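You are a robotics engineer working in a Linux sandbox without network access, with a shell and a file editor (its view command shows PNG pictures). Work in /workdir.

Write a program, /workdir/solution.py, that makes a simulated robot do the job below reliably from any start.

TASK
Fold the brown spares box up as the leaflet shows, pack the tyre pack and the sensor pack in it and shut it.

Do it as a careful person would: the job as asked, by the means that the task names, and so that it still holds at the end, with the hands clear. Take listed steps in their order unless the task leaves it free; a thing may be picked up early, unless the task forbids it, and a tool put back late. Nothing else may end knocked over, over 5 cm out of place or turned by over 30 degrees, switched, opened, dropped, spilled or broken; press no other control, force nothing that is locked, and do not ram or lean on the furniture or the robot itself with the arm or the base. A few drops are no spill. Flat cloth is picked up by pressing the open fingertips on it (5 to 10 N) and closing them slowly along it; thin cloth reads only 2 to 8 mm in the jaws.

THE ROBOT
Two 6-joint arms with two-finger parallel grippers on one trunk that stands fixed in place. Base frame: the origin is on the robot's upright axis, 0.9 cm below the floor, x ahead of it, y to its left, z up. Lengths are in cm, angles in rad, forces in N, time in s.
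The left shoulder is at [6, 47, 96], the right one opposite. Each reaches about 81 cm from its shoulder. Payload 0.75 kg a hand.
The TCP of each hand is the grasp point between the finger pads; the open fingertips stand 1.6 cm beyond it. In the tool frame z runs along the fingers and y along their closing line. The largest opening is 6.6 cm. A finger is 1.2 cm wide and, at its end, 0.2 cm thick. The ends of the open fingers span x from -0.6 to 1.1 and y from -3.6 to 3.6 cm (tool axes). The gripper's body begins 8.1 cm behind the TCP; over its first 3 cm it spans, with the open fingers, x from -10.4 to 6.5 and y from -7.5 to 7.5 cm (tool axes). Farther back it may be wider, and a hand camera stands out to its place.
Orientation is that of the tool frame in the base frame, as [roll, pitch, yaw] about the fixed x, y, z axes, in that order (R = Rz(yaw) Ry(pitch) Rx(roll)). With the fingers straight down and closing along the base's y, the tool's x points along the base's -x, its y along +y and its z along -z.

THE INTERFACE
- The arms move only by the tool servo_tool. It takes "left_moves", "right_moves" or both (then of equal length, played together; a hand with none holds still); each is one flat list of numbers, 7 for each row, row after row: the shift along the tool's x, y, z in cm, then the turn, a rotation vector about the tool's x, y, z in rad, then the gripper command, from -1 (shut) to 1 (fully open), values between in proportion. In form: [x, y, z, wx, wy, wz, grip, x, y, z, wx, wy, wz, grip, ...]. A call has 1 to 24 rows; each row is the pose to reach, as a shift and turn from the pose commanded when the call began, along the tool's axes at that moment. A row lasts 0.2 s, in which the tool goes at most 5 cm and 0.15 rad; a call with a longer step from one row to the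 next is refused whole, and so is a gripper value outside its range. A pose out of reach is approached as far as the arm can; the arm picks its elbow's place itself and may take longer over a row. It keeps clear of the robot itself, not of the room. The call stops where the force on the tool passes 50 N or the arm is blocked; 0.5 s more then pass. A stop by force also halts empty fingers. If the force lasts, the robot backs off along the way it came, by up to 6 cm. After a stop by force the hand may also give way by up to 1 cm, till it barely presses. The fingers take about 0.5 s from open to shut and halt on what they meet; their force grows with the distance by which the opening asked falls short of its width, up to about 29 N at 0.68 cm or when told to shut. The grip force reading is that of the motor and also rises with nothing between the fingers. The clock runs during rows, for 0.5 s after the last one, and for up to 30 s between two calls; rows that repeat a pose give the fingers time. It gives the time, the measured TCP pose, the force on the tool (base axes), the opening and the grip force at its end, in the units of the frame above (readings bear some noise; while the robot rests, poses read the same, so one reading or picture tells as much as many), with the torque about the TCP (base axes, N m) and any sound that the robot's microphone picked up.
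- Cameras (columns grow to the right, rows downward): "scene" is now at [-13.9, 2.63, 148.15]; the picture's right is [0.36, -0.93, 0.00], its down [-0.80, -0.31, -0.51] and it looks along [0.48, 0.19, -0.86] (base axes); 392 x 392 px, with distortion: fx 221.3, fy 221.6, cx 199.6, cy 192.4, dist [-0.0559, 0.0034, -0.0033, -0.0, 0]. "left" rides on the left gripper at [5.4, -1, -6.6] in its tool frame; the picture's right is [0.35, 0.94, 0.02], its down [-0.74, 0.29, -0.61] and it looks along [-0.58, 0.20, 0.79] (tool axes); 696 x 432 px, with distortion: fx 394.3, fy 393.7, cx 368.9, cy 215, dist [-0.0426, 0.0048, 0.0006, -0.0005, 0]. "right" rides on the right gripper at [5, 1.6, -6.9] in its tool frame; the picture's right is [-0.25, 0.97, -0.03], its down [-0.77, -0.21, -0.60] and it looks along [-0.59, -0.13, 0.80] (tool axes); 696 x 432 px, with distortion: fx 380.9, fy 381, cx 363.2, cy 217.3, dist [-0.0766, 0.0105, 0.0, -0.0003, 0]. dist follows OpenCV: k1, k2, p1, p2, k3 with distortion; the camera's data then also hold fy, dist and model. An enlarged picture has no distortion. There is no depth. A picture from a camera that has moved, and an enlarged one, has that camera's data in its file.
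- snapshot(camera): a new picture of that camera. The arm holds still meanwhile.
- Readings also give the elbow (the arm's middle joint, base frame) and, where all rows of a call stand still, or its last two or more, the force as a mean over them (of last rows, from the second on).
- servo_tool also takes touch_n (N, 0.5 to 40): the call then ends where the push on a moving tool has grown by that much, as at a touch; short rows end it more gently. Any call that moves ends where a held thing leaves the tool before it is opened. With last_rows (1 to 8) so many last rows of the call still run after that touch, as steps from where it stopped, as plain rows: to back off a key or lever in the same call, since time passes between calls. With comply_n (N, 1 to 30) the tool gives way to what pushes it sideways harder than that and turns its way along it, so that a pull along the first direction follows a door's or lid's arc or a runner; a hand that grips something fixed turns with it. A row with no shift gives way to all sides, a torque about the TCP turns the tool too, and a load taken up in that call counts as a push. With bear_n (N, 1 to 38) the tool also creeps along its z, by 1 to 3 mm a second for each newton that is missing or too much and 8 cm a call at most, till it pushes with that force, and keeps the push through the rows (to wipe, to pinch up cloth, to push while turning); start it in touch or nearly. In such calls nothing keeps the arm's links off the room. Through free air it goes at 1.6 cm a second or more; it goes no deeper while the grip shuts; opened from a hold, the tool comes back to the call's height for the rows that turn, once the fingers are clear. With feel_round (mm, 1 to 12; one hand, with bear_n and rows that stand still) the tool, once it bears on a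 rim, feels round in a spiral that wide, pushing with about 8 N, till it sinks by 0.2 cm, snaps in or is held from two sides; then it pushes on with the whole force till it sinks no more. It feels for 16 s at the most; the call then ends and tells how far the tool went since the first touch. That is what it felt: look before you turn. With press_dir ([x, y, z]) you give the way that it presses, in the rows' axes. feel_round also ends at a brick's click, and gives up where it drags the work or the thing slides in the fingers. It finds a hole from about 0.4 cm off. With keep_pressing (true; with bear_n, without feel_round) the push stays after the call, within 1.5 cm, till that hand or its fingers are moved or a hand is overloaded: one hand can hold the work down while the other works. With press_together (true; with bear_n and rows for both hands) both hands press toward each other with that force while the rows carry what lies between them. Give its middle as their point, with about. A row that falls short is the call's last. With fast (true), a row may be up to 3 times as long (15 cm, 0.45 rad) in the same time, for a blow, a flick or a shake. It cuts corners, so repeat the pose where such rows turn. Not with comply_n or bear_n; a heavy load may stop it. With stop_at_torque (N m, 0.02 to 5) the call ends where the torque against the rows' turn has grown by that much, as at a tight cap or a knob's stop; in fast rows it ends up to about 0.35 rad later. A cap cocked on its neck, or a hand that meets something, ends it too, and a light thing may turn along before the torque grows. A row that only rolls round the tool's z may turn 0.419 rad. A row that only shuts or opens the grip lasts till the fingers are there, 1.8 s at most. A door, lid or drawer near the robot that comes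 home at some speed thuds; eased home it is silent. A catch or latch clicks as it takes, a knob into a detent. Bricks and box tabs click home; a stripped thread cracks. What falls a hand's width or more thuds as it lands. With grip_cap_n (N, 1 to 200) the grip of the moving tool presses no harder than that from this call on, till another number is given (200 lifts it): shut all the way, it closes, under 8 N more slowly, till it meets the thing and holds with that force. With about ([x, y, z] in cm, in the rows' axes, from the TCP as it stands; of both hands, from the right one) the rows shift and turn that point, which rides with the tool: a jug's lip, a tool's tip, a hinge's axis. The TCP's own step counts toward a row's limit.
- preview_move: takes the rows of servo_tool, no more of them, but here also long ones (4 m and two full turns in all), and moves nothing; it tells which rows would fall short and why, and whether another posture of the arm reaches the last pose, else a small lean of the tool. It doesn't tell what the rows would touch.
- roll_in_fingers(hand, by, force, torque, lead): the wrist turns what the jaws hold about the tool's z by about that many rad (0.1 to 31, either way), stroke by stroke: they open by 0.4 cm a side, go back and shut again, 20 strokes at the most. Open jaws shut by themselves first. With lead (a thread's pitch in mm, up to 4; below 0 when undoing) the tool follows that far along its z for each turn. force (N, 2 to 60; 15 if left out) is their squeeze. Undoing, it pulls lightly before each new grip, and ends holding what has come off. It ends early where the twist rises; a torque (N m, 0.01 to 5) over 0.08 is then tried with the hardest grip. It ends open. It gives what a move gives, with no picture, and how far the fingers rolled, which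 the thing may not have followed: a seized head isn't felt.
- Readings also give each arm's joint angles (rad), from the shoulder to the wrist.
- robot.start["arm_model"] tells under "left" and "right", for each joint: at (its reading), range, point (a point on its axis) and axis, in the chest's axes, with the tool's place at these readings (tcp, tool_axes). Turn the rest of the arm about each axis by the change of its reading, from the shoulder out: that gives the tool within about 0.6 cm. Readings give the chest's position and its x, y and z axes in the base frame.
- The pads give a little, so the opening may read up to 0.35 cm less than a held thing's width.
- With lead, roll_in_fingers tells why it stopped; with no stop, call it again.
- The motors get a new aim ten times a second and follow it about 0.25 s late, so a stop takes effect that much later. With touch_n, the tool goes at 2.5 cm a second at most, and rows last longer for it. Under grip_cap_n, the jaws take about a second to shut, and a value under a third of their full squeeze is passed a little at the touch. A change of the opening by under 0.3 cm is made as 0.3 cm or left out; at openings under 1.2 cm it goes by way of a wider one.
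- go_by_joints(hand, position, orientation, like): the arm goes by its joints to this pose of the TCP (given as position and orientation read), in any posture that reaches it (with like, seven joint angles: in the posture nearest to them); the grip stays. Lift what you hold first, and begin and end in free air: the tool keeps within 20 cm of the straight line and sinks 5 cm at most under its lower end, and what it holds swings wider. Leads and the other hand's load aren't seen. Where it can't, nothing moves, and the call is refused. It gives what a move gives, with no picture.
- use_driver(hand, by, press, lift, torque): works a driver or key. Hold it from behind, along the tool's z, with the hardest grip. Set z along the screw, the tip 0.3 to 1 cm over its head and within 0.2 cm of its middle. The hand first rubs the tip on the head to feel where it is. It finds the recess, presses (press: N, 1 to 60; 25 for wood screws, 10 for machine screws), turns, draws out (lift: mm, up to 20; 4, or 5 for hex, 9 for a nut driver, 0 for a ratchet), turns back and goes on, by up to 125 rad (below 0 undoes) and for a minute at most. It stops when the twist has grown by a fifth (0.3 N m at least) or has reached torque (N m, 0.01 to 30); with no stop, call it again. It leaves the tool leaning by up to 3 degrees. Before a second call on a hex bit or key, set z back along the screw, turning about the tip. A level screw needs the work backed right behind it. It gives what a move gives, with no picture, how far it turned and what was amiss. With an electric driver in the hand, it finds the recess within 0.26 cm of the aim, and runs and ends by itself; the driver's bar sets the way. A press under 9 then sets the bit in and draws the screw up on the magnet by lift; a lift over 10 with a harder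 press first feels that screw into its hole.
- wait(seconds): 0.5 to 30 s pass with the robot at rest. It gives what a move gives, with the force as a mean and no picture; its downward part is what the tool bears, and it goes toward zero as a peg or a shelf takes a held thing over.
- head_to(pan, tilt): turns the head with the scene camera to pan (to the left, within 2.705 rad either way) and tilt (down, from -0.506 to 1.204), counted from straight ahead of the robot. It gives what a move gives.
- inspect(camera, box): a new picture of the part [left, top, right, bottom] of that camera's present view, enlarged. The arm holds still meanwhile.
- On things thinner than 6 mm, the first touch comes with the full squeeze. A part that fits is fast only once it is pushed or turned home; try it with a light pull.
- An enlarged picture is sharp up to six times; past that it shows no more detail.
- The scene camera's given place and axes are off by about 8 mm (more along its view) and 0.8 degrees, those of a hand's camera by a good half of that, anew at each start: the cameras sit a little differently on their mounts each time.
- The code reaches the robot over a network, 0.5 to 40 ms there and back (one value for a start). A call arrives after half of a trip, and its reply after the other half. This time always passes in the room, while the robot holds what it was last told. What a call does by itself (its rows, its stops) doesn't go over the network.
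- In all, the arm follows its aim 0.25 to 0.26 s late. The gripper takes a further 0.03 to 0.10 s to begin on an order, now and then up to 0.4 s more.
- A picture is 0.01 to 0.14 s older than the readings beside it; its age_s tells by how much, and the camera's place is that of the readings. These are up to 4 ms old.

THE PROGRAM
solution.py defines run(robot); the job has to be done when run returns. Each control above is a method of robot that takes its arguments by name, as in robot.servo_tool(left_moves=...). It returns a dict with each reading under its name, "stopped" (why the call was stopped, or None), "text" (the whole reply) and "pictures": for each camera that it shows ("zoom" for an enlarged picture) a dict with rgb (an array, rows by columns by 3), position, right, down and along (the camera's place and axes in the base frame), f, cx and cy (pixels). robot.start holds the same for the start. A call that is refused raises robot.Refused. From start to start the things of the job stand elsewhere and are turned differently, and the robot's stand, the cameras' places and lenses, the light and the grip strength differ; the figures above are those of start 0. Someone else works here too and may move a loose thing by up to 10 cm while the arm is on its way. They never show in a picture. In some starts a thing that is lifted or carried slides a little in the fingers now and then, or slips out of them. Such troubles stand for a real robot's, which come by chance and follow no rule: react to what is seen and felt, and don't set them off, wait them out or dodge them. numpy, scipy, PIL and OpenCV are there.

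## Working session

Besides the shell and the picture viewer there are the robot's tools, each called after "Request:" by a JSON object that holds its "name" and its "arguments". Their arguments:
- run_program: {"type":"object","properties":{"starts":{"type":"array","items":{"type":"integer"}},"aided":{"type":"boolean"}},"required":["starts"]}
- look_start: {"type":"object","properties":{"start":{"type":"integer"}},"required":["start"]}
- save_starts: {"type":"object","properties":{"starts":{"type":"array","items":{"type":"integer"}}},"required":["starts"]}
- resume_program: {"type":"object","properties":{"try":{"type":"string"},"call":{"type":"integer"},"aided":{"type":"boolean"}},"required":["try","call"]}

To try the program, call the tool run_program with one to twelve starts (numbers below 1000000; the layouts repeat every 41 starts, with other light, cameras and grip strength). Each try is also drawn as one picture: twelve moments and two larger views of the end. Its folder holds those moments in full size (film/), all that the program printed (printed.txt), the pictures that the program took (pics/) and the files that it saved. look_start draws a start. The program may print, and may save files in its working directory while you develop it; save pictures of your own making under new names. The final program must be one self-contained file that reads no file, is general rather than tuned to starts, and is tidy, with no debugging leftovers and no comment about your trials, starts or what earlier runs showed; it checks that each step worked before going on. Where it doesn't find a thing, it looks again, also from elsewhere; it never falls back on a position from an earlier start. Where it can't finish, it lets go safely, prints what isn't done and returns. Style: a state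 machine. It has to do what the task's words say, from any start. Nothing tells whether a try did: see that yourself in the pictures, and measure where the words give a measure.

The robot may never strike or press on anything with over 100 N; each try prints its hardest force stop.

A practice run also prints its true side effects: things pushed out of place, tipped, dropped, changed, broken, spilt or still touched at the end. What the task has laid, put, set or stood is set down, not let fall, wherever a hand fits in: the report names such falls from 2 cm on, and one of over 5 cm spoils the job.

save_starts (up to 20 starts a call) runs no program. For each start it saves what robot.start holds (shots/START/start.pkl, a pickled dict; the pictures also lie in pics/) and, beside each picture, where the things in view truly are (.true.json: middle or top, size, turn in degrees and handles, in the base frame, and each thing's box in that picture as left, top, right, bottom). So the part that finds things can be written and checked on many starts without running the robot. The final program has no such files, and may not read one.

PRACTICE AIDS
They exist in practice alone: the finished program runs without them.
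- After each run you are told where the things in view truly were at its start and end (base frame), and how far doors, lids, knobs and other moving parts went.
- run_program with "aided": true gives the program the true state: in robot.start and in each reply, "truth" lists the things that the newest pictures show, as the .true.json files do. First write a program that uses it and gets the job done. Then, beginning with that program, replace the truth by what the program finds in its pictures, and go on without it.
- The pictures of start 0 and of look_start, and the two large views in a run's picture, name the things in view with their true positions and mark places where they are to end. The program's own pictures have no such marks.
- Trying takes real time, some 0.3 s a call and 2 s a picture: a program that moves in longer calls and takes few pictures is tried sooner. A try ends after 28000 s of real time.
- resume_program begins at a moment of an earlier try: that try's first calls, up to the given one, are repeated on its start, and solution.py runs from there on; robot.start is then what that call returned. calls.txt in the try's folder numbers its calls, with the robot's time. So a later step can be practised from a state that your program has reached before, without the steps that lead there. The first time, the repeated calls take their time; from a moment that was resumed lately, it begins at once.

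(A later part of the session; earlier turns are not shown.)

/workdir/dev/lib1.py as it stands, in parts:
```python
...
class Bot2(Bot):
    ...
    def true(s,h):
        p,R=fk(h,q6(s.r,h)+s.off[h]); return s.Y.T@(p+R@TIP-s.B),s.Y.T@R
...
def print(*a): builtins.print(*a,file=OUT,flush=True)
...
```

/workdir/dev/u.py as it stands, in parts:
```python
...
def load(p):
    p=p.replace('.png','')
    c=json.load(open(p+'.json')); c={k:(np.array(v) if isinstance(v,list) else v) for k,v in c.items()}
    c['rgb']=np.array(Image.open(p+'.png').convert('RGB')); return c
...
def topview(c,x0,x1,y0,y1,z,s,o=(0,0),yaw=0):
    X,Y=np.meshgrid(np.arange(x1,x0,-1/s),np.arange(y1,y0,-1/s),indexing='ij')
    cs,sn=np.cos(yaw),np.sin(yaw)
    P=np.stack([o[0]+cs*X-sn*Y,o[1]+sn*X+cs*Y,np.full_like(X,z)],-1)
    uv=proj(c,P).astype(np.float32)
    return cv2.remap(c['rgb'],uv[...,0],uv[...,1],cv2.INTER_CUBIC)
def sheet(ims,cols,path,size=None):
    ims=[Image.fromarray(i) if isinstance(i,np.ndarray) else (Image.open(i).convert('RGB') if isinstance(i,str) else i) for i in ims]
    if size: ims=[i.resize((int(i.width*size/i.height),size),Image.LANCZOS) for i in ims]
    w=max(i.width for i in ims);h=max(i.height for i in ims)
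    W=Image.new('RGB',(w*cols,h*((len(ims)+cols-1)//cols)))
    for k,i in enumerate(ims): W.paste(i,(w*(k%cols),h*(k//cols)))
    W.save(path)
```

```bash
cd /workdir; cat dev/lib1.py; cat dev/e3.py; cat dev/o; cat dev/v.py
```

```text
def grav(h,q):
    p,R,pt,ax=fk(h,q,True); S,E,W=pt[0],pt[2],pt[3]
    ms=[(1,(S+E)/2,.8),(2,E+(W-E)*.35,.35),(3,E+(W-E)*.8,.45),(4,W+R[:,2]*4,.2),(5,W+R@[-1.5,0,9],.6)]
    return np.array([sum(ax[j]@np.cross(c-pt[j],[0,0,-m*9.81])/100 for k,c,m in ms if k>=j) for j in range(6)])
SAG=np.radians([0,.172,.11,1.5,.85,0]); DEAD=np.radians([.29,.62,.45,.1,.1,.33])
SOFT=np.radians([.85,.25,.27,1.5,.85,2.5])
CAL={18:{'left':np.radians([1.09,.41,-.47,-3.42,.47,2.06]),'right':np.radians([-.68,.26,-.57,.98,1.3,-.28])}}
TIP=np.array([.15,0,1.6])
NAMES={'right side':'RS','left side':'LS','right front ear':'RFE','left front ear':'LFE','right back ear':'RBE','left back ear':'LBE','front wall':'FW','wall top':'WT','inner wall':'IW','back wall':'BW','lid':'LID','right lid wing':'RW','left lid wing':'LW','lid flap':'FL'}
class Bot2(Bot):
    "poses are true fingertip poses in the box frame (z=0 table)"
    def __init__(s,robot,start=18):
        Bot.__init__(s,robot); s.off=CAL[start]; s.T={}; s.see(robot.start); s.scene=robot.start['pictures'].get('scene')
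        s.F={h:np.zeros(3) for h in SIDE}; s.at={}; s.qd={}; s.sg={h:np.zeros(6) for h in SIDE}; s.bias={h:np.zeros(6) for h in SIDE}; s.rebox()
    def see(s,r):
        for t in r.get('truth',[]): s.T[t['name']]=t
        s.last=[t['name'] for t in r.get('truth',[])]
    def rebox(s):
        t=s.T['brown spares box']; s.B=np.array([*t['centre'][:2],s.B[2] if hasattr(s,'B') else t['centre'][2]-.12]); s.Y=Rz(np.radians(t['yaw']))
        if 'brown spares box back wall' in s.T:
            a=s.T['brown spares box back wall']['axis']
    def keep(s,r,tag=''):
        s.see(r); return Bot.keep(s,r,tag)
    def angles(s,tag=''):
        t=s.T['brown spares box']
        print(tag,'t%.0f'%s.r['t'],' '.join('%s=%.0f'%(v,s.T['brown spares box '+k]['now']) for k,v in NAMES.items() if 'brown spares box '+k in s.last and abs(s.T['brown spares box '+k]['now'])>.4),'| box',s.Y.T@(t['centre']-s.B),round(t['yaw']-np.degrees(vr(s.Y)[2]),1),t['tilt'])
    def true(s,h):
        p,R=fk(h,q6(s.r,h)+s.off[h]); return s.Y.T@(p+R@TIP-s.B),s.Y.T@R
    def want(s,h,p,R):
        R=s.Y@R; q=ik(h,s.Y@np.asarray(p,float)+s.B-R@TIP,R)
        if q is None: raise Exception(f'unreachable {h} {p}')
        q=q-s.off[h]
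        if not okq(q,0): raise Exception(f'limit {h} {p} {q}')
        return q
    def command(s,h,q):
        if h in s.qd:
            d=q-s.qd[h]; s.sg[h]=np.clip(s.sg[h]+d/np.radians(.08),-1,1)
        s.qd[h]=q; p,R,pt,ax=fk(h,q,True); tau=np.array([ax[j]@np.cross(p+R@TIP-pt[j],s.F[h])/100 for j in range(6)])
        return fk(h,q-SAG*grav(h,q)+DEAD*s.sg[h]+s.bias[h]+SOFT*tau)
    def push(s,h,F,hold=2):
        "feed forward a force (box frame)"
        q=s.qd[h]; s.F[h]=s.Y@np.asarray(F,float); p,R,pt,ax=fk(h,q,True); tau=np.array([ax[j]@np.cross(p+R@TIP-pt[j],s.F[h])/100 for j in range(6)])
        s.sg[h]=np.clip(s.sg[h]*0+tau/np.array([.3,1,.7,.1,.1,.1]),-1,1)
        s.go(**{h:s.command(h,q)},step=.6,hold=hold)
    def fly(s,h,p,R):
        q=s.want(h,p,R); s.qd[h]=q6(s.r,h); s.jump(h,*s.command(h,q),like=q7(q)); s.at[h]=(s.Y@np.asarray(p,float)+s.B,s.Y@R)
    def mv(s,left=None,right=None,step=2.,turn=.11,hold=1,**k):
        W={h:([w] if isinstance(w,tuple) else w) for h,w in (('left',left),('right',right)) if w is not None}
        cur={h:(s.Y.T@(s.at[h][0]-s.B),s.Y.T@s.at[h][1],s.grip[h]) for h in W}; rows={h:[] for h in W}
        for i in range(max(len(w) for w in W.values())):
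            nx={}
            for h,w in W.items():
                t=w[min(i,len(w)-1)]; t=tuple(t)+(None,)*(3-len(t)); t=[cur[h][j] if t[j] is None else t[j] for j in range(3)]; nx[h]=(np.array(t[0],float),t[1],t[2])
            m=max(1,*[int(np.ceil(max(np.linalg.norm(nx[h][0]-cur[h][0])/step,np.linalg.norm(vr(cur[h][1].T@nx[h][1]))/turn)-1e-6)) for h in W])
            for h in W:
                d=vr(cur[h][1].T@nx[h][1])
                for j in range(1,m+1):
                    a=j/m; rows[h].append((*s.command(h,s.want(h,cur[h][0]*(1-a)+nx[h][0]*a,cur[h][1]@rv(d*a))),cur[h][2]*(1-a)+nx[h][2]*a))
                cur[h]=nx[h]
        for h in W: s.at[h]=(s.Y@cur[h][0]+s.B,s.Y@cur[h][1])
        r=s.go(**rows,step=4.8,turn=.145,hold=hold,**k)
        x=[l for l in r['text'].split('\n') if not l.startswith(('t:','left_','right_','chest','head','left joints','right joints','truth'))]
        if x: print('  MSG',x)
        return r
    def play(s,hold=1,**W):
        "W[h]: list of (p,R,grip,F), one row each"
        rows={}
        for h,w in W.items():
            rows[h]=[]
            for p,R,g,F in w:
                s.F[h]=s.Y@np.asarray(F,float); rows[h].append((*s.command(h,s.want(h,p,R)),g))
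            s.at[h]=(s.Y@np.asarray(p,float)+s.B,s.Y@R)
        return s.go(**rows,step=4.8,turn=.145,hold=hold)
    def settle(s,h):
        e=s.qd[h]-q6(s.r,h); big=np.abs(e)>np.radians(.08); s.sg[h]=np.where(big,np.sign(e),s.sg[h]); 
        same=big&(np.sign(e)==np.sign(ik(h,*s.cmd[h])+SAG*grav(h,s.qd[h])-s.qd[h]-s.bias[h])); s.bias[h]=s.bias[h]+np.where(big,e,0)*0
        s.go(**{h:s.command(h,s.qd[h])},hold=2)
    def show(s,h,tag=''):
        p,R=s.true(h); pc=s.Y.T@(s.at[h][0]-s.B)
        print(tag,h[0],'p',p,'err',p-pc,'dq',np.degrees(q6(s.r,h)-s.qd[h]).round(1),'F',(s.Y.T@s.r[h+'_force']).round(0),'w',s.r[h+'_width'])
    def z(s,p=(0,0,2),size=36): return s.zoom(s.Y@np.asarray(p,float)+s.B,size)
def tool(du,dv,roll_to):
    "fingers down, leaning so the tip leads toward (du,dv) degrees; tool y along roll_to azimuth"
    z=unit([np.tan(np.radians(du)),np.tan(np.radians(dv)),-1]); a=np.radians(roll_to); return frame(z,[np.cos(a),np.sin(a),0])
def tool2(yaz,lean_y,lean_x):
    "closing line toward azimuth yaz; tip leads along the closing line by lean_y, and along tool +x by lean_x"
    R=Rz(np.radians(yaz-90))@Ry(np.pi); return R@rv([-np.radians(lean_y),0,0])@Ry(np.radians(lean_x))
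def fin(p,R,side,w=6.6):
    "tip-centre position that puts the inner edge of finger `side` at p"
    return np.asarray(p,float)-R[:,1]*side*w/2

def hand(az,tilt,bank=0,flip=False):
    "tip leads toward az by tilt (about the closing line), then toward the left of az by bank"
    R=Rz(np.radians(az))@rv([np.radians(bank),0,0])@Ry(np.pi-np.radians(tilt)); return R@Rz(np.pi) if flip else R
def low(R): return .45*abs(R[2,0])+.2*abs(R[2,1])
OUT=open('out.txt','w')
import builtins
def print(*a): builtins.print(*a,file=OUT,flush=True)
def showf(b,h,side,tag=''):
    p,R=b.true(h); f=p+R[:,1]*side*b.r[h+'_width']/2-[0,0,low(R)]
    a=' '.join('%s=%.0f'%(v,b.T['brown spares box '+k]['now']) for k,v in NAMES.items() if 'brown spares box '+k in b.last and abs(b.T['brown spares box '+k]['now'])>.4)
    t=b.T['brown spares box']
    print(tag,h[0],'fin',f,'err',p-b.Y.T@(b.at[h][0]-b.B),'F',(b.Y.T@b.r[h+'_force']).round(0),a,'| box',(b.Y.T@(t['centre']-b.B)).round(1),round(t['yaw']-np.degrees(vr(b.Y)[2])),t['tilt'])
def run(robot):
  try:
    b=Bot2(robot)
    RL=hand(-80,50)
    b.fly('left',[4,0,8],RL)
    b.mv(left=([4,0,2],None,-1),hold=1)
    b.mv(left=([4,0,.3+low(RL)],),step=.7)
    b.push('left',[-3,0,-28])
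    R=hand(90,42,-5); V=-5
    def to(u,z,step=.3,**k): b.mv(right=(fin([u,V,z+low(R)],R,1),),step=step,**k); showf(b,'right',1,(u,z))
    def arc(a0,a1,N):
        b.play(right=[(fin([-8.65-5.27*np.cos(a),V,.12+5.27*np.sin(a)+low(R)],R,1),R,1,[N*np.cos(a),0,-N*np.sin(a)*.6+2.5]) for a in np.radians(np.arange(a0+5,a1+1,5))]); showf(b,'right',1,a1)
    b.fly('right',fin([-14.3,V,8],R,1),R)
    to(-14.3,1,1.5); to(-14.2,.2); to(-13.95,.12)
    for F in ([2,0,0],[4,0,-6],[8,0,-6],[12,0,-3]):
        b.push('right',F); showf(b,'right',1,F)
    arc(0,50,12)
    b.F['right']*=0
    to(-14,5,1); to(-15,4,1); to(-14.6,.5,1)
    b.push('left',[-3,0,-18])
    def face(a,r=3.6): a=np.radians(a); return (-8.65-r*np.cos(a)-.15*np.sin(a),.25+r*np.sin(a)-.15*np.cos(a))
    def fold(a0,a1,T=5):
        b.play(right=[(fin([face(a)[0],V,face(a)[1]+low(R)],R,1),R,1,[T*np.sin(np.radians(a)),0,T*np.cos(np.radians(a))]) for a in np.arange(a0,a1+np.sign(a1-a0),5*np.sign(a1-a0))],hold=1); showf(b,'right',1,(a1,T))
    def back(a):
        b.F['right']*=0; u,z=face(a); b.mv(right=[(fin([u-1,V,z+2.5],R,1),),(fin([-14.5,V,6.5],R,1),)],step=1.5); b.angles('  released'); b.keep(robot.wait(seconds=10)); b.angles('  10s')
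        a=b.T['brown spares box left side']['now']; u,z=face(max(a-20,10)); b.mv(right=(fin([u-.7,V,z+low(R)],R,1),),step=1.5); return max(a-15,15)
    to(-13.8,.5,.5)
    fold(15,60); a=back(60); fold(a,85); a=back(85); fold(a,85); b.keep(robot.wait(seconds=30)); b.angles(); a=back(85)
    fold(a,105); a=back(105); fold(a,125); a=back(125);  fold(a,125); a=back(125);  fold(a,140); a=back(140); fold(a,160,7); a=back(160); b.z()
  finally: dump()
#!/bin/bash
cat $(ls -d /workdir/runs/* | tail -1)/out.txt
#!/usr/bin/env python3
# v.py [run] [cols] [size] [filter]: contact sheet of a run's pictures
import sys,glob; sys.path.insert(0,'/workdir/dev')
from u import *
a=sys.argv[1:]+[None]*5
run=sorted(glob.glob('/workdir/runs/*'))[-1] if a[0] in (None,'-') else glob.glob(f'/workdir/runs/{a[0]}*')[0]
f=[x for x in sorted(glob.glob(run+'/pics/*.png')) if '/000_' not in x and (not a[3] or a[3]=='-' or any(k in x.split('/')[-1] for k in a[3].split(',')))]
if a[4]: f=eval('f['+a[4]+']')
S=int(a[2] or 392); ims=[]
for x in f:
    im=Image.open(x).convert('RGB')
    if im.width>im.height*1.2: im=im.crop((130,0,130+470,432))
    im=np.array(im.resize((S,S),Image.LANCZOS)); cv2.putText(im,x.split('/')[-1][:5],(3,14),0,.5,(255,255,0)); ims.append(im)
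sheet(ims,int(a[1] or 4),'/tmp/a.png'); print(run,len(f))
```

View /workdir/start0/pics/000_scene.png

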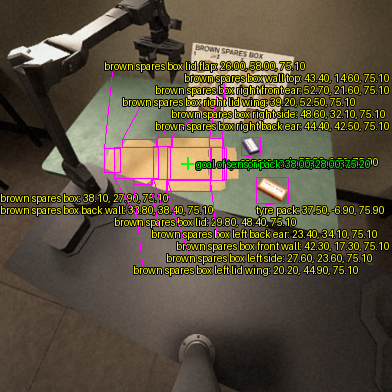

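```bash
cd /workdir; ls runs; ls runs/* | head -50; cat shots/18/*scene.true.json | python3 -c "
import json,sys
d=json.load(sys.stdin)
for t in (d if isinstance(d,list) else d.get('things',d)): print(t)
"; cat dev/u.py; cat dev/fit0.py
```

```text
002_start0
003_start18
004_start18
005_start18
006_start18
007_start18
008_start18
009_start18
010_start18
011_start18
012_start18
013_start18
runs/002_start0:
calls.txt
film
film.png
pics
printed.txt
solution.py

runs/003_start18:
calls.txt
film
film.png
log.pkl
pics
printed.txt
solution.py

runs/004_start18:
cal.pkl
calls.txt
film
film.png
log.pkl
pics
printed.txt
solution.py

runs/005_start18:
calls.txt
film
film.png
pics
printed.txt
solution.py

runs/006_start18:
calls.txt
film
film.png
log.pkl
out.txt
pics
printed.txt
solution.py

runs/007_start18:
calls.txt
film
film.png
log.pkl
import json, numpy as np, cv2
from PIL import Image
def load(p):
    p=p.replace('.png','')
    c=json.load(open(p+'.json')); c={k:(np.array(v) if isinstance(v,list) else v) for k,v in c.items()}
    c['rgb']=np.array(Image.open(p+'.png').convert('RGB')); return c
def proj(c,P):
    P=np.asarray(P,float); d=P-c['position']
    x=d@c['right']; y=d@c['down']; z=d@c['along']; x=x/z; y=y/z
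    if 'dist' in c:
        k1,k2,p1,p2,k3=c['dist']; r2=x*x+y*y; f=1+k1*r2+k2*r2*r2+k3*r2**3
        x,y=x*f+2*p1*x*y+p2*(r2+2*x*x), y*f+p1*(r2+2*y*y)+2*p2*x*y
    return np.stack([c['f']*x+c['cx'],c.get('fy',c['f'])*y+c['cy']],-1)
def topview(c,x0,x1,y0,y1,z,s,o=(0,0),yaw=0):
    X,Y=np.meshgrid(np.arange(x1,x0,-1/s),np.arange(y1,y0,-1/s),indexing='ij')
    cs,sn=np.cos(yaw),np.sin(yaw)
    P=np.stack([o[0]+cs*X-sn*Y,o[1]+sn*X+cs*Y,np.full_like(X,z)],-1)
    uv=proj(c,P).astype(np.float32)
    return cv2.remap(c['rgb'],uv[...,0],uv[...,1],cv2.INTER_CUBIC)
def sheet(ims,cols,path,size=None):
    ims=[Image.fromarray(i) if isinstance(i,np.ndarray) else (Image.open(i).convert('RGB') if isinstance(i,str) else i) for i in ims]
    if size: ims=[i.resize((int(i.width*size/i.height),size),Image.LANCZOS) for i in ims]
    w=max(i.width for i in ims);h=max(i.height for i in ims)
    W=Image.new('RGB',(w*cols,h*((len(ims)+cols-1)//cols)))
    for k,i in enumerate(ims): W.paste(i,(w*(k%cols),h*(k//cols)))
    W.save(path)
from u import *
from lib0 import *
from scipy.optimize import least_squares
HALF=[(0,34.5),(6.5,34.5),(7.67,30.2),(8.2,30.2),(8.2,29.4),(12.62,27.7),(12.62,19.45),(11.1,16.5),(10.0,15.35),(9.15,14.75),(8.2,14.55),(8.2,13.95),(8.62,13.95),(8.62,8.3),(8.97,8.3),(8.97,14.25),(12.75,14.25),(13.73,12.35),(13.73,8.3),(13.92,8.3),(13.92,-8.3),(13.73,-8.3),(13.73,-12.35),(12.75,-14.25),(8.97,-14.25),(8.97,-8.3),(8.77,-8.3),(8.77,-13.97),(8.35,-13.97),(8.35,-14.65),(8.08,-19.67),(6.5,-19.67),(6.3,-19.97),(3.2,-19.97),(3.0,-19.67),(0,-19.67)]
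SLOT=[(2.93,-7.72),(2.93,-8.16),(6.55,-8.16),(6.55,-7.72),(2.93,-7.72)]
def samples(d=.35):
    P=[];N=[];thin=[]
    for poly in (HALF,SLOT):
        for a,b in zip(poly[:-1],poly[1:]):
            a=np.array(a,float);b=np.array(b,float);l=np.linalg.norm(b-a)
            if l<.8: continue
            t=(b-a)/l;n=np.array([-t[1],t[0]])
            th=poly is SLOT or (a[0]==b[0] and 8.5<a[0]<9)
            for s in np.arange(.3,l-.25,d):
                for m in (1,-1): P.append([*((a+t*s)*[m,1]),0]);N.append([*(n*[m,1]),0]);thin.append(th)
    return np.array(P),np.array(N),np.array(thin)
P,N,THIN=samples()
def camR(c): 
    U,_,V=np.linalg.svd(np.stack([c['right'],c['down'],c['along']],1)); return U@V
def setcam(c,p,R): d=dict(c); d.update(position=p,right=R[:,0],down=R[:,1],along=R[:,2]); return d
def fit(c,B,Y,ranges=(60,40,25,12,6,4,3)):
    rgb=cv2.GaussianBlur(c['rgb'].astype(np.float32),(0,0),.7); r,g,b=rgb.transpose(2,0,1)
    card=((r>g*1.03)&(r>b*1.35)&(r>70)).astype(np.float32); green=((g>r*1.05)&(g>35)).astype(np.float32)
    W=P@Y.T+B; WN=N@Y.T; p=c['position'].copy(); R=camR(c)
    for rg in ranges:
        cc=setcam(c,p,R); uv=proj(cc,W); t=proj(cc,W+np.cross([0,0,1],WN)*.05)-uv; n=np.stack([t[:,1],-t[:,0]],1); n/=np.linalg.norm(n,axis=1)[:,None]; n*=np.sign(((proj(cc,W+WN*.05)-uv)*n).sum(1))[:,None]
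        loc=(W-p)@R
        ok=(loc[:,2]>3)&(np.hypot(loc[:,0],loc[:,1])<1.25*loc[:,2])&(uv[:,0]>5)&(uv[:,1]>5)&(uv[:,0]<r.shape[1]-5)&(uv[:,1]<r.shape[0]-5)
        if rg>10: ok&=~THIN
        s=np.arange(-rg-8,rg+8.1,.5); X=(uv[:,None]+n[:,None]*s[None,:,None]).astype(np.float32)
        pr=lambda im: cv2.remap(im,X[...,0],X[...,1],cv2.INTER_LINEAR)
        Rr,C,G=pr(r),pr(card),pr(green)
        sc=(np.roll(Rr,2,1)-np.roll(Rr,-2,1))/(np.roll(Rr,2,1)+10)*np.roll(C,5,1)*np.maximum(np.roll(G,-14,1),np.maximum(np.roll(G,-6,1),THIN[:,None]))
        sc[:,np.abs(s)>rg]=0; k=(sc*(1-.3*np.abs(s)/rg)).argmax(1); i=np.arange(len(k)); ok&=sc[i,k]>.12
        a,bb,d=sc[i,k-1],sc[i,k],sc[i,k+1]; off=s[k]+.25*np.clip((a-d)/(a-2*bb+d-1e-9),-1,1); tg=uv+n*off[:,None]
        if ok.sum()<15: return None
        f=lambda x: ((proj(setcam(c,p+x[:3],R@rv(x[3:]/50)),W[ok])-tg[ok])*n[ok]).sum(1)
        pri=lambda x: np.r_[f(x),(p+x[:3]-c['position'])*(rg/3 if rg>10 else .01)]
        o=least_squares(pri,np.zeros(6),loss='cauchy',f_scale=max(.6,rg/6)); p=p+o.x[:3]; R=R@rv(o.x[3:]/50)
    e=f(np.zeros(6)); J=o.jac; sd=np.sqrt(np.diag(np.linalg.inv(J.T@J)))
    return p,R,ok.sum(),np.median(np.abs(e)),sd
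if __name__=='__main__':
    import sys
    L=pickle.load(open(sys.argv[1]+'/log.pkl','rb'))
    for t,r,c in L:
        for x in r.get('truth',[]):
            if x['name']=='brown spares box': B=np.array(x['centre'])+[0,0,.15]; Y=Rz(np.radians(x['yaw']))
    out=[]
    for t,r0,cm in L:
        if 'left_position' in r0: r=r0
        for h,c in r0['pictures'].items():
            if h=='scene' : continue
            if h=='zoom' and c['f']>800: continue
            o=fit(c,B,Y)
            if o is None: print('fail'); continue
            p,R,n,e,sd=o
            if h=='zoom': print(h,p-c['position'],np.degrees(vr(R@camR(c).T)),n,e,sd); continue
            pt=np.array(r[h+'_position']); Rt=Rot.from_euler('xyz',r[h+'_orientation']).as_matrix()
            D=R@camR(c).T; tip=pt+Rt[:,2]*1.6; dt=p+D@(tip-c['position'])-tip
            print(h[0],q6(r,h).round(1),'dtip',dt,'dRb',np.degrees(vr(D)).round(1),'tool',Rt.T@dt,np.degrees(Rt.T@vr(D)).round(1),n,round(e,2),round(sd[:3].max(),2))
            out.append((h,q6(r,h),pt,Rt,dt,D,n,e,sd))
    pickle.dump(out,open(sys.argv[1]+'/cal.pkl','wb'))cat: 'shots/18/*scene.true.json': No such file or directory
Traceback (most recent call last):
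  File "<string>", line 3, in <module>
    d=json.load(sys.stdin)
json.decoder.JSONDecodeError: Expecting value: line 1 column 1 (char 0)
```

```bash
cd /workdir; ls shots/18 shots/18/* | head -30; ls runs/002_start0/pics | head -40; ls pics; cat dev/e2.py; cat dev/t2.py
```

```text
shots/18/start.pkl

shots/18:
pics
start.pkl

shots/18/pics:
000_left.json
000_left.png
000_left.true.json
000_right.json
000_right.png
000_right.true.json
000_scene.json
000_scene.png
000_scene.true.json
000_left.json
000_left.png
000_right.json
000_right.png
000_scene.json
000_scene.png
001_zoom.json
001_zoom.png
002_zoom.json
002_zoom.png
003_zoom.json
003_zoom.png
004_zoom.json
004_zoom.png
005_zoom.json
005_zoom.png
006_zoom.json
006_zoom.png
007_zoom.json
007_zoom.png
def run(robot):
    b=Bot(robot); b.scene=robot.start['pictures']['scene']
    T={t['name']:t for t in robot.start['truth']}; B=np.array(T['brown spares box']['centre']); Y=Rz(np.radians(T['brown spares box']['yaw']))
    park={'left':([35,50,105],aim(0,0)),'right':([35,-50,105],aim(0,0))}
    for h in park: b.jump(h,*park[h])
    b.snap('scene'); b.zoom(B+Y@[0,7,0],64)
    for v in (-12,6,24):
        for u in (-6,6): b.zoom(B+Y@[u,v,0],25)
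    rng=np.random.default_rng(0)
    for h in SIDE:
        n=0
        while n<22:
            R=aim(-SIDE[h]*rng.uniform(30,120),rng.uniform(0,55),rng.uniform(-170,170))
            al=R@[-.58,0,.8]
            if al[2]>-.55: continue
            tgt=B+Y@[rng.uniform(-3,3),rng.uniform(-6,12),0]
            p=tgt-al*rng.uniform(20,32)-R@[5.2,0,-6.7]
            q=ik(h,p,R)
            if not okq(q,.1) or q[2]<.6 or q[4]<.3 or p[2]<84 or p[0]>48 or (p-R[:,2]*12)[0]>46 or p[0]<26: continue
            try: b.jump(h,p,R,like=q7(q))
            except robot.Refused as e: print('ref',e); continue
            b.keep(robot.wait(seconds=.5),'wait'); b.snap(h); n+=1
        b.jump(h,*park[h])
    dump()
from lib0 import *
from scipy.optimize import least_squares
import sys
C=pickle.load(open(sys.argv[1]+'/cal.pkl','rb'))
def grav(h,q):
    p,R,pt,ax=fk(h,q,True); S,E,W=pt[0],pt[2],pt[3]
    ms=[(1,(S+E)/2,.8),(2,E+(W-E)*.35,.35),(3,E+(W-E)*.8,.45),(4,W+R[:,2]*4,.2),(5,W+R@[-1.5,0,9],.6)]
    return np.array([sum(ax[j]@np.cross(c-pt[j],[0,0,-m*9.81])/100 for k,c,m in ms if k>=j) for j in range(6)])
for h in SIDE:
  D=[c for c in C if c[0]==h and c[6]>110 and c[8][:3].max()<.2]
  for name,mask in (('off+cam',[1]*12+[0]*18),('off+cam+grav',[1]*18+[0]*12),('+sign',[1]*24+[0]*6),('+base',[1]*18+[0]*6+[1]*6)):
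    mask=np.array(mask)
    def res(x):
        x=x*mask; o=[]
        for _,q,pt,Rt,dt,Dd,n,e,sd in D:
            g=grav(h,q); p0,R0=fk(h,q); p,R=fk(h,q+np.radians(x[:6]+x[12:18]*g+x[18:24]*np.tanh(g/.05)))
            Bm=rv(np.radians(x[27:30])); p=Bm@(p-[40,0,75])+[40,0,75]+x[24:27]; R=Bm@R
            tip=p+R@([0,0,1.6]+x[6:9]); R=R@rv(np.radians(x[9:12]))
            o+=[*(tip-(p0+R0[:,2]*1.6)-dt),*(np.degrees(vr(R@R0.T@Dd.T))*.4)]
        return np.r_[o,x*.02]
    o=least_squares(res,np.zeros(30)); r=o.fun[:-30].reshape(-1,6)
    print(h,name,len(D),'rms',r.std(0)/[1,1,1,.4,.4,.4]); print('    ',*[o.x[i:i+6] for i in range(0,30,6) if mask[i]])
```

```bash
cd /workdir; python3 - <<'E'
import json
d=json.load(open('shots/18/pics/000_scene.true.json'))
for t in (d if isinstance(d,list) else d.get('things',d)): print(t)
E
python3 dev/v.py 002 4 392 zoom
```

```text
{'name': 'brown spares box', 'centre': [39.9, 3.4, 74.7], 'size': [17.3, 17.3, 0.3], 'yaw': 6.0, 'tilt': 0, 'foot_top_z': [74.6, 74.9], 'box': [156, 190, 201, 229]}
{'name': 'tyre pack', 'centre': [34.4, -36.0, 75.5], 'size': [10.2, 5.2, 1.8], 'yaw': -93.0, 'tilt': 0, 'foot_top_z': [74.6, 76.4], 'box': [258, 204, 285, 217]}
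{'name': 'brown spares box inside', 'top': [39.8, 3.5, 74.9], 'size': [14.6, 13.6], 'yaw': 6.0}
{'name': 'sensor pack', 'centre': [40.4, -24.4, 75.4], 'size': [7.1, 4.5, 1.7], 'yaw': 104.0, 'tilt': 0, 'foot_top_z': [74.6, 76.2], 'box': [232, 194, 251, 208]}
{'name': 'brown spares box back wall', 'centre': [38.7, 14.6, 74.7], 'moves': 'turns', 'axis': [0.99, 0.1, 0.0], 'pivot': [39.0, 12.0, 74.7], 'now': -0.0, 'shut_open': [90.0, 0.0], 'box': [145, 196, 160, 231]}
{'name': 'brown spares box left side', 'centre': [28.6, 2.2, 74.7], 'moves': 'turns', 'axis': [-0.1, 0.99, 0.0], 'pivot': [31.2, 2.5, 74.7], 'now': 0.0, 'shut_open': [90.0, 0.0], 'box': [161, 221, 204, 241]}
{'name': 'brown spares box left back ear', 'centre': [27.5, 13.4, 74.7], 'handles': [[28.3, 15.8, 74.7]], 'moves': 'turns', 'axis': [0.99, 0.1, 0.0], 'pivot': [27.7, 10.5, 74.7], 'now': 0.0, 'shut_open': [90.0, 0.0], 'box': [146, 229, 162, 242]}
{'name': 'brown spares box right side', 'centre': [51.1, 4.5, 74.7], 'moves': 'turns', 'axis': [0.1, -0.99, 0.0], 'pivot': [48.5, 4.2, 74.7], 'now': -0.0, 'shut_open': [90.0, 0.0], 'box': [156, 182, 193, 195]}
{'name': 'brown spares box front wall', 'centre': [41.0, -7.9, 74.7], 'moves': 'turns', 'axis': [-0.99, -0.1, 0.0], 'pivot': [40.7, -5.3, 74.7], 'now': -0.0, 'shut_open': [90.0, 0.0], 'box': [194, 188, 215, 221]}
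{'name': 'brown spares box left front ear', 'centre': [29.8, -9.0, 74.7], 'handles': [[31.0, -11.1, 74.7]], 'moves': 'turns', 'axis': [-0.99, -0.1, 0.0], 'pivot': [29.4, -6.1, 74.7], 'now': -0.0, 'shut_open': [90.0, 0.0], 'box': [201, 220, 217, 233]}
{'name': 'brown spares box right back ear', 'centre': [49.9, 15.7, 74.7], 'handles': [[49.3, 17.9, 74.7]], 'moves': 'turns', 'axis': [0.99, 0.1, 0.0], 'pivot': [50.3, 12.8, 74.7], 'now': 0.0, 'shut_open': [90.0, 0.0], 'box': [144, 187, 157, 198]}
{'name': 'brown spares box lid', 'centre': [37.6, 25.4, 74.7], 'moves': 'turns', 'axis': [0.99, 0.1, 0.0], 'pivot': [38.4, 17.2, 74.7], 'now': 0.0, 'shut_open': [90.0, 0.0], 'box': [106, 198, 147, 237]}
{'name': 'brown spares box left lid wing', 'centre': [27.4, 24.7, 74.7], 'handles': [[25.6, 25.7, 74.7]], 'moves': 'turns', 'axis': [-0.1, 0.99, 0.0], 'pivot': [29.4, 24.5, 74.7], 'now': 0.0, 'shut_open': [90.0, 0.0], 'box': [108, 230, 145, 247]}
{'name': 'brown spares box wall top', 'centre': [41.3, -10.9, 74.7], 'moves': 'turns', 'axis': [-0.99, -0.1, 0.0], 'pivot': [41.3, -10.5, 74.7], 'now': -0.0, 'shut_open': [90.0, 0.0], 'box': [206, 188, 216, 219]}
{'name': 'brown spares box inner wall', 'centre': [41.6, -13.8, 74.7], 'handles': [[41.8, -15.6, 74.7]], 'moves': 'turns', 'axis': [-0.99, -0.1, 0.0], 'pivot': [41.3, -11.2, 74.7], 'now': -0.0, 'shut_open': [90.0, 0.0], 'box': [208, 187, 228, 219]}
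{'name': 'brown spares box right front ear', 'centre': [52.2, -6.7, 74.7], 'handles': [[52.1, -9.0, 74.7]], 'moves': 'turns', 'axis': [-0.99, -0.1, 0.0], 'pivot': [52.0, -3.8, 74.7], 'now': -0.0, 'shut_open': [90.0, 0.0], 'box': [192, 180, 206, 190]}
/workdir/runs/002_start0 7
```

View /tmp/a.png

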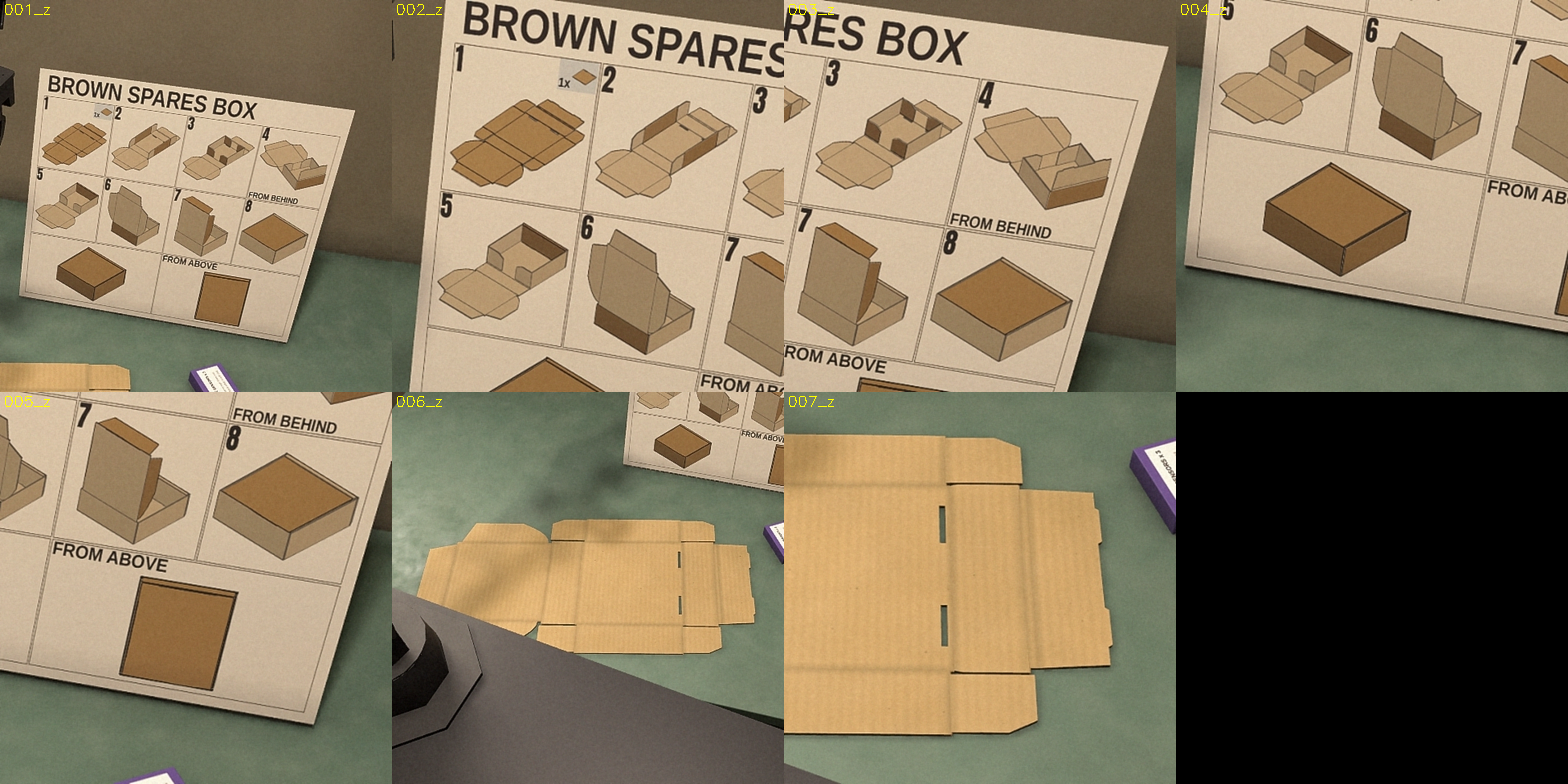

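```bash
cd /workdir/dev; cat > t5.py <<'E'
from u import *
import glob
ims=[]
names=set()
for s in range(20):
    c=load(f'/workdir/shots/{s}/pics/000_scene.png'); T=json.load(open(f'/workdir/shots/{s}/pics/000_scene.true.json'))
    T={t['name']:t for t in (T if isinstance(T,list) else T['things'])}; names|=set(T)
    b=T['brown spares box']
    im=topview(c,5,85,-55,65,b['centre'][2],3.2)
    f=lambda x,y:(int((65-y)*3.2),int((85-x)*3.2))
    cv2.drawMarker(im,f(35,0),(255,0,0),cv2.MARKER_CROSS,14,2)
    for y in (47,-47): cv2.circle(im,f(6,y),int(59*3.2),(0,255,255),1)
    cv2.putText(im,f"{s} {b['centre'][0]:.0f},{b['centre'][1]:.0f} y{b['yaw']:.0f}",(3,14),0,.5,(255,255,0))
    ims.append(im)
sheet(ims,4,'/tmp/a.png'); print(names)
E
python3 t5.py
```

```text
{'brown spares box right front ear', 'brown spares box right lid wing', 'brown spares box left side', 'spares box leaflet', 'brown spares box inner wall', 'tyre pack', 'brown spares box lid', 'brown spares box lid flap', 'brown spares box right back ear', 'brown spares box wall top', 'brown spares box left front ear', 'brown spares box right side', 'brown spares box inside', 'brown spares box left lid wing', 'sensor pack', 'brown spares box front wall', 'brown spares box back wall', 'brown spares box left back ear', 'brown spares box'}
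```

View /tmp/a.png

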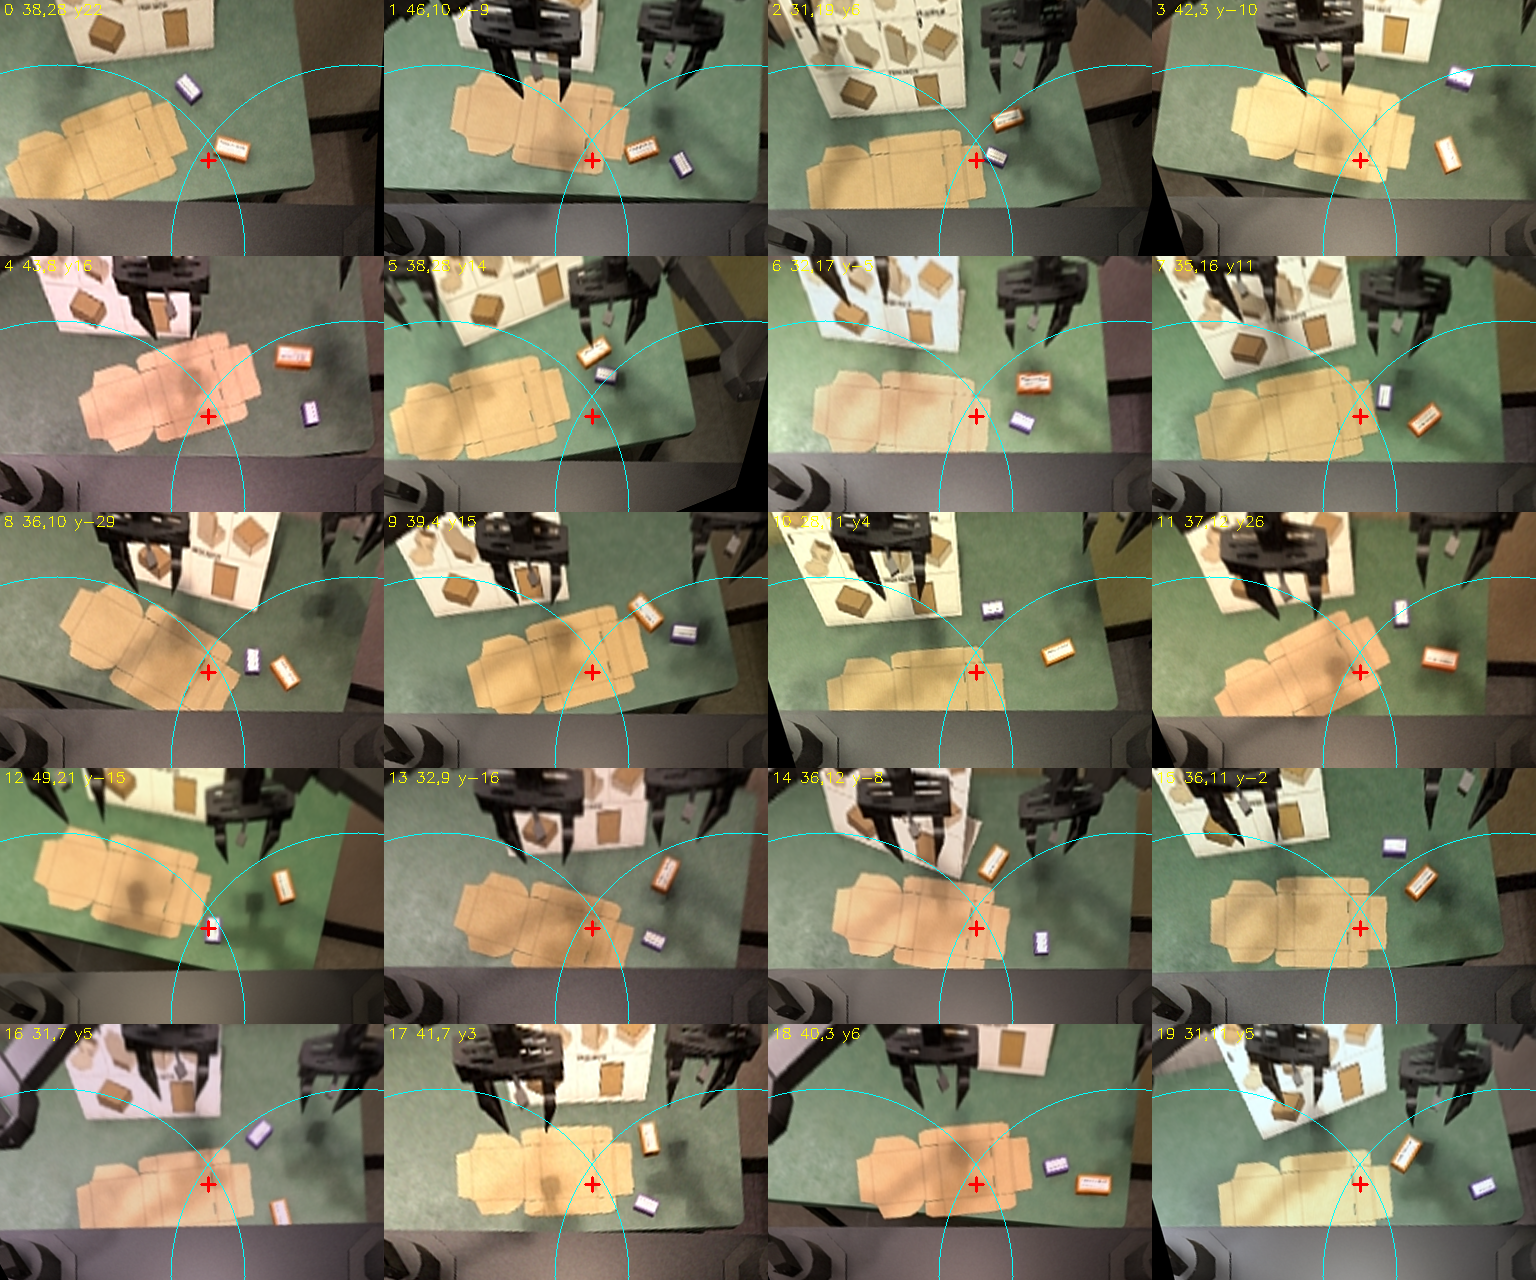

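```bash
cd /workdir; python3 - <<'E'
import json,glob
for s in range(20):
    for f in glob.glob(f'shots/{s}/pics/*.true.json'):
        T=json.load(open(f)); T=T if isinstance(T,list) else T['things']
        x=[t for t in T if 'leaflet' in t['name']]
        if x: print(s,{k:v for k,v in x[0].items() if k not in('name','box')}); break
E
ls runs/013_start18/film; python3 -c "
from PIL import Image
import glob
for f in sorted(glob.glob('/workdir/runs/013_start18/film/*')): print(f,Image.open(f).size)"
```

```text
2 {'centre': [60.7, 25.9, 88.1], 'size': [42.0, 19.3, 26.5], 'yaw': -86.0, 'tilt': 0, 'foot_top_z': [74.9, 101.4]}
6 {'centre': [64.4, 26.1, 87.9], 'size': [42.0, 19.3, 26.5], 'yaw': -96.0, 'tilt': 0, 'foot_top_z': [74.6, 101.2]}
7 {'centre': [61.4, 24.3, 87.4], 'size': [42.0, 19.3, 26.5], 'yaw': -74.0, 'tilt': 0, 'foot_top_z': [74.1, 100.6]}
10 {'centre': [59.6, 25.7, 86.7], 'size': [42.0, 19.3, 26.5], 'yaw': -85.0, 'tilt': 0, 'foot_top_z': [73.4, 99.9]}
16 {'centre': [65.9, 17.7, 86.6], 'size': [42.0, 19.3, 26.5], 'yaw': -90.0, 'tilt': 0, 'foot_top_z': [73.3, 99.9]}
19 {'centre': [66.0, 15.6, 87.0], 'size': [42.0, 19.3, 26.5], 'yaw': -68.0, 'tilt': 0, 'foot_top_z': [73.7, 100.2]}
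00_0s.png
01_11s.png
02_17s.png
03_27s.png
04_46s.png
05_64s.png
06_99s.png
07_118s.png
08_136s.png
09_165s.png
10_183s.png
11_204s.png
/workdir/runs/013_start18/film/00_0s.png (640, 400)
/workdir/runs/013_start18/film/01_11s.png (640, 400)
/workdir/runs/013_start18/film/02_17s.png (640, 400)
/workdir/runs/013_start18/film/03_27s.png (640, 400)
/workdir/runs/013_start18/film/04_46s.png (640, 400)
/workdir/runs/013_start18/film/05_64s.png (640, 400)
/workdir/runs/013_start18/film/06_99s.png (640, 400)
/workdir/runs/013_start18/film/07_118s.png (640, 400)
/workdir/runs/013_start18/film/08_136s.png (640, 400)
/workdir/runs/013_start18/film/09_165s.png (640, 400)
/workdir/runs/013_start18/film/10_183s.png (640, 400)
/workdir/runs/013_start18/film/11_204s.png (640, 400)
```

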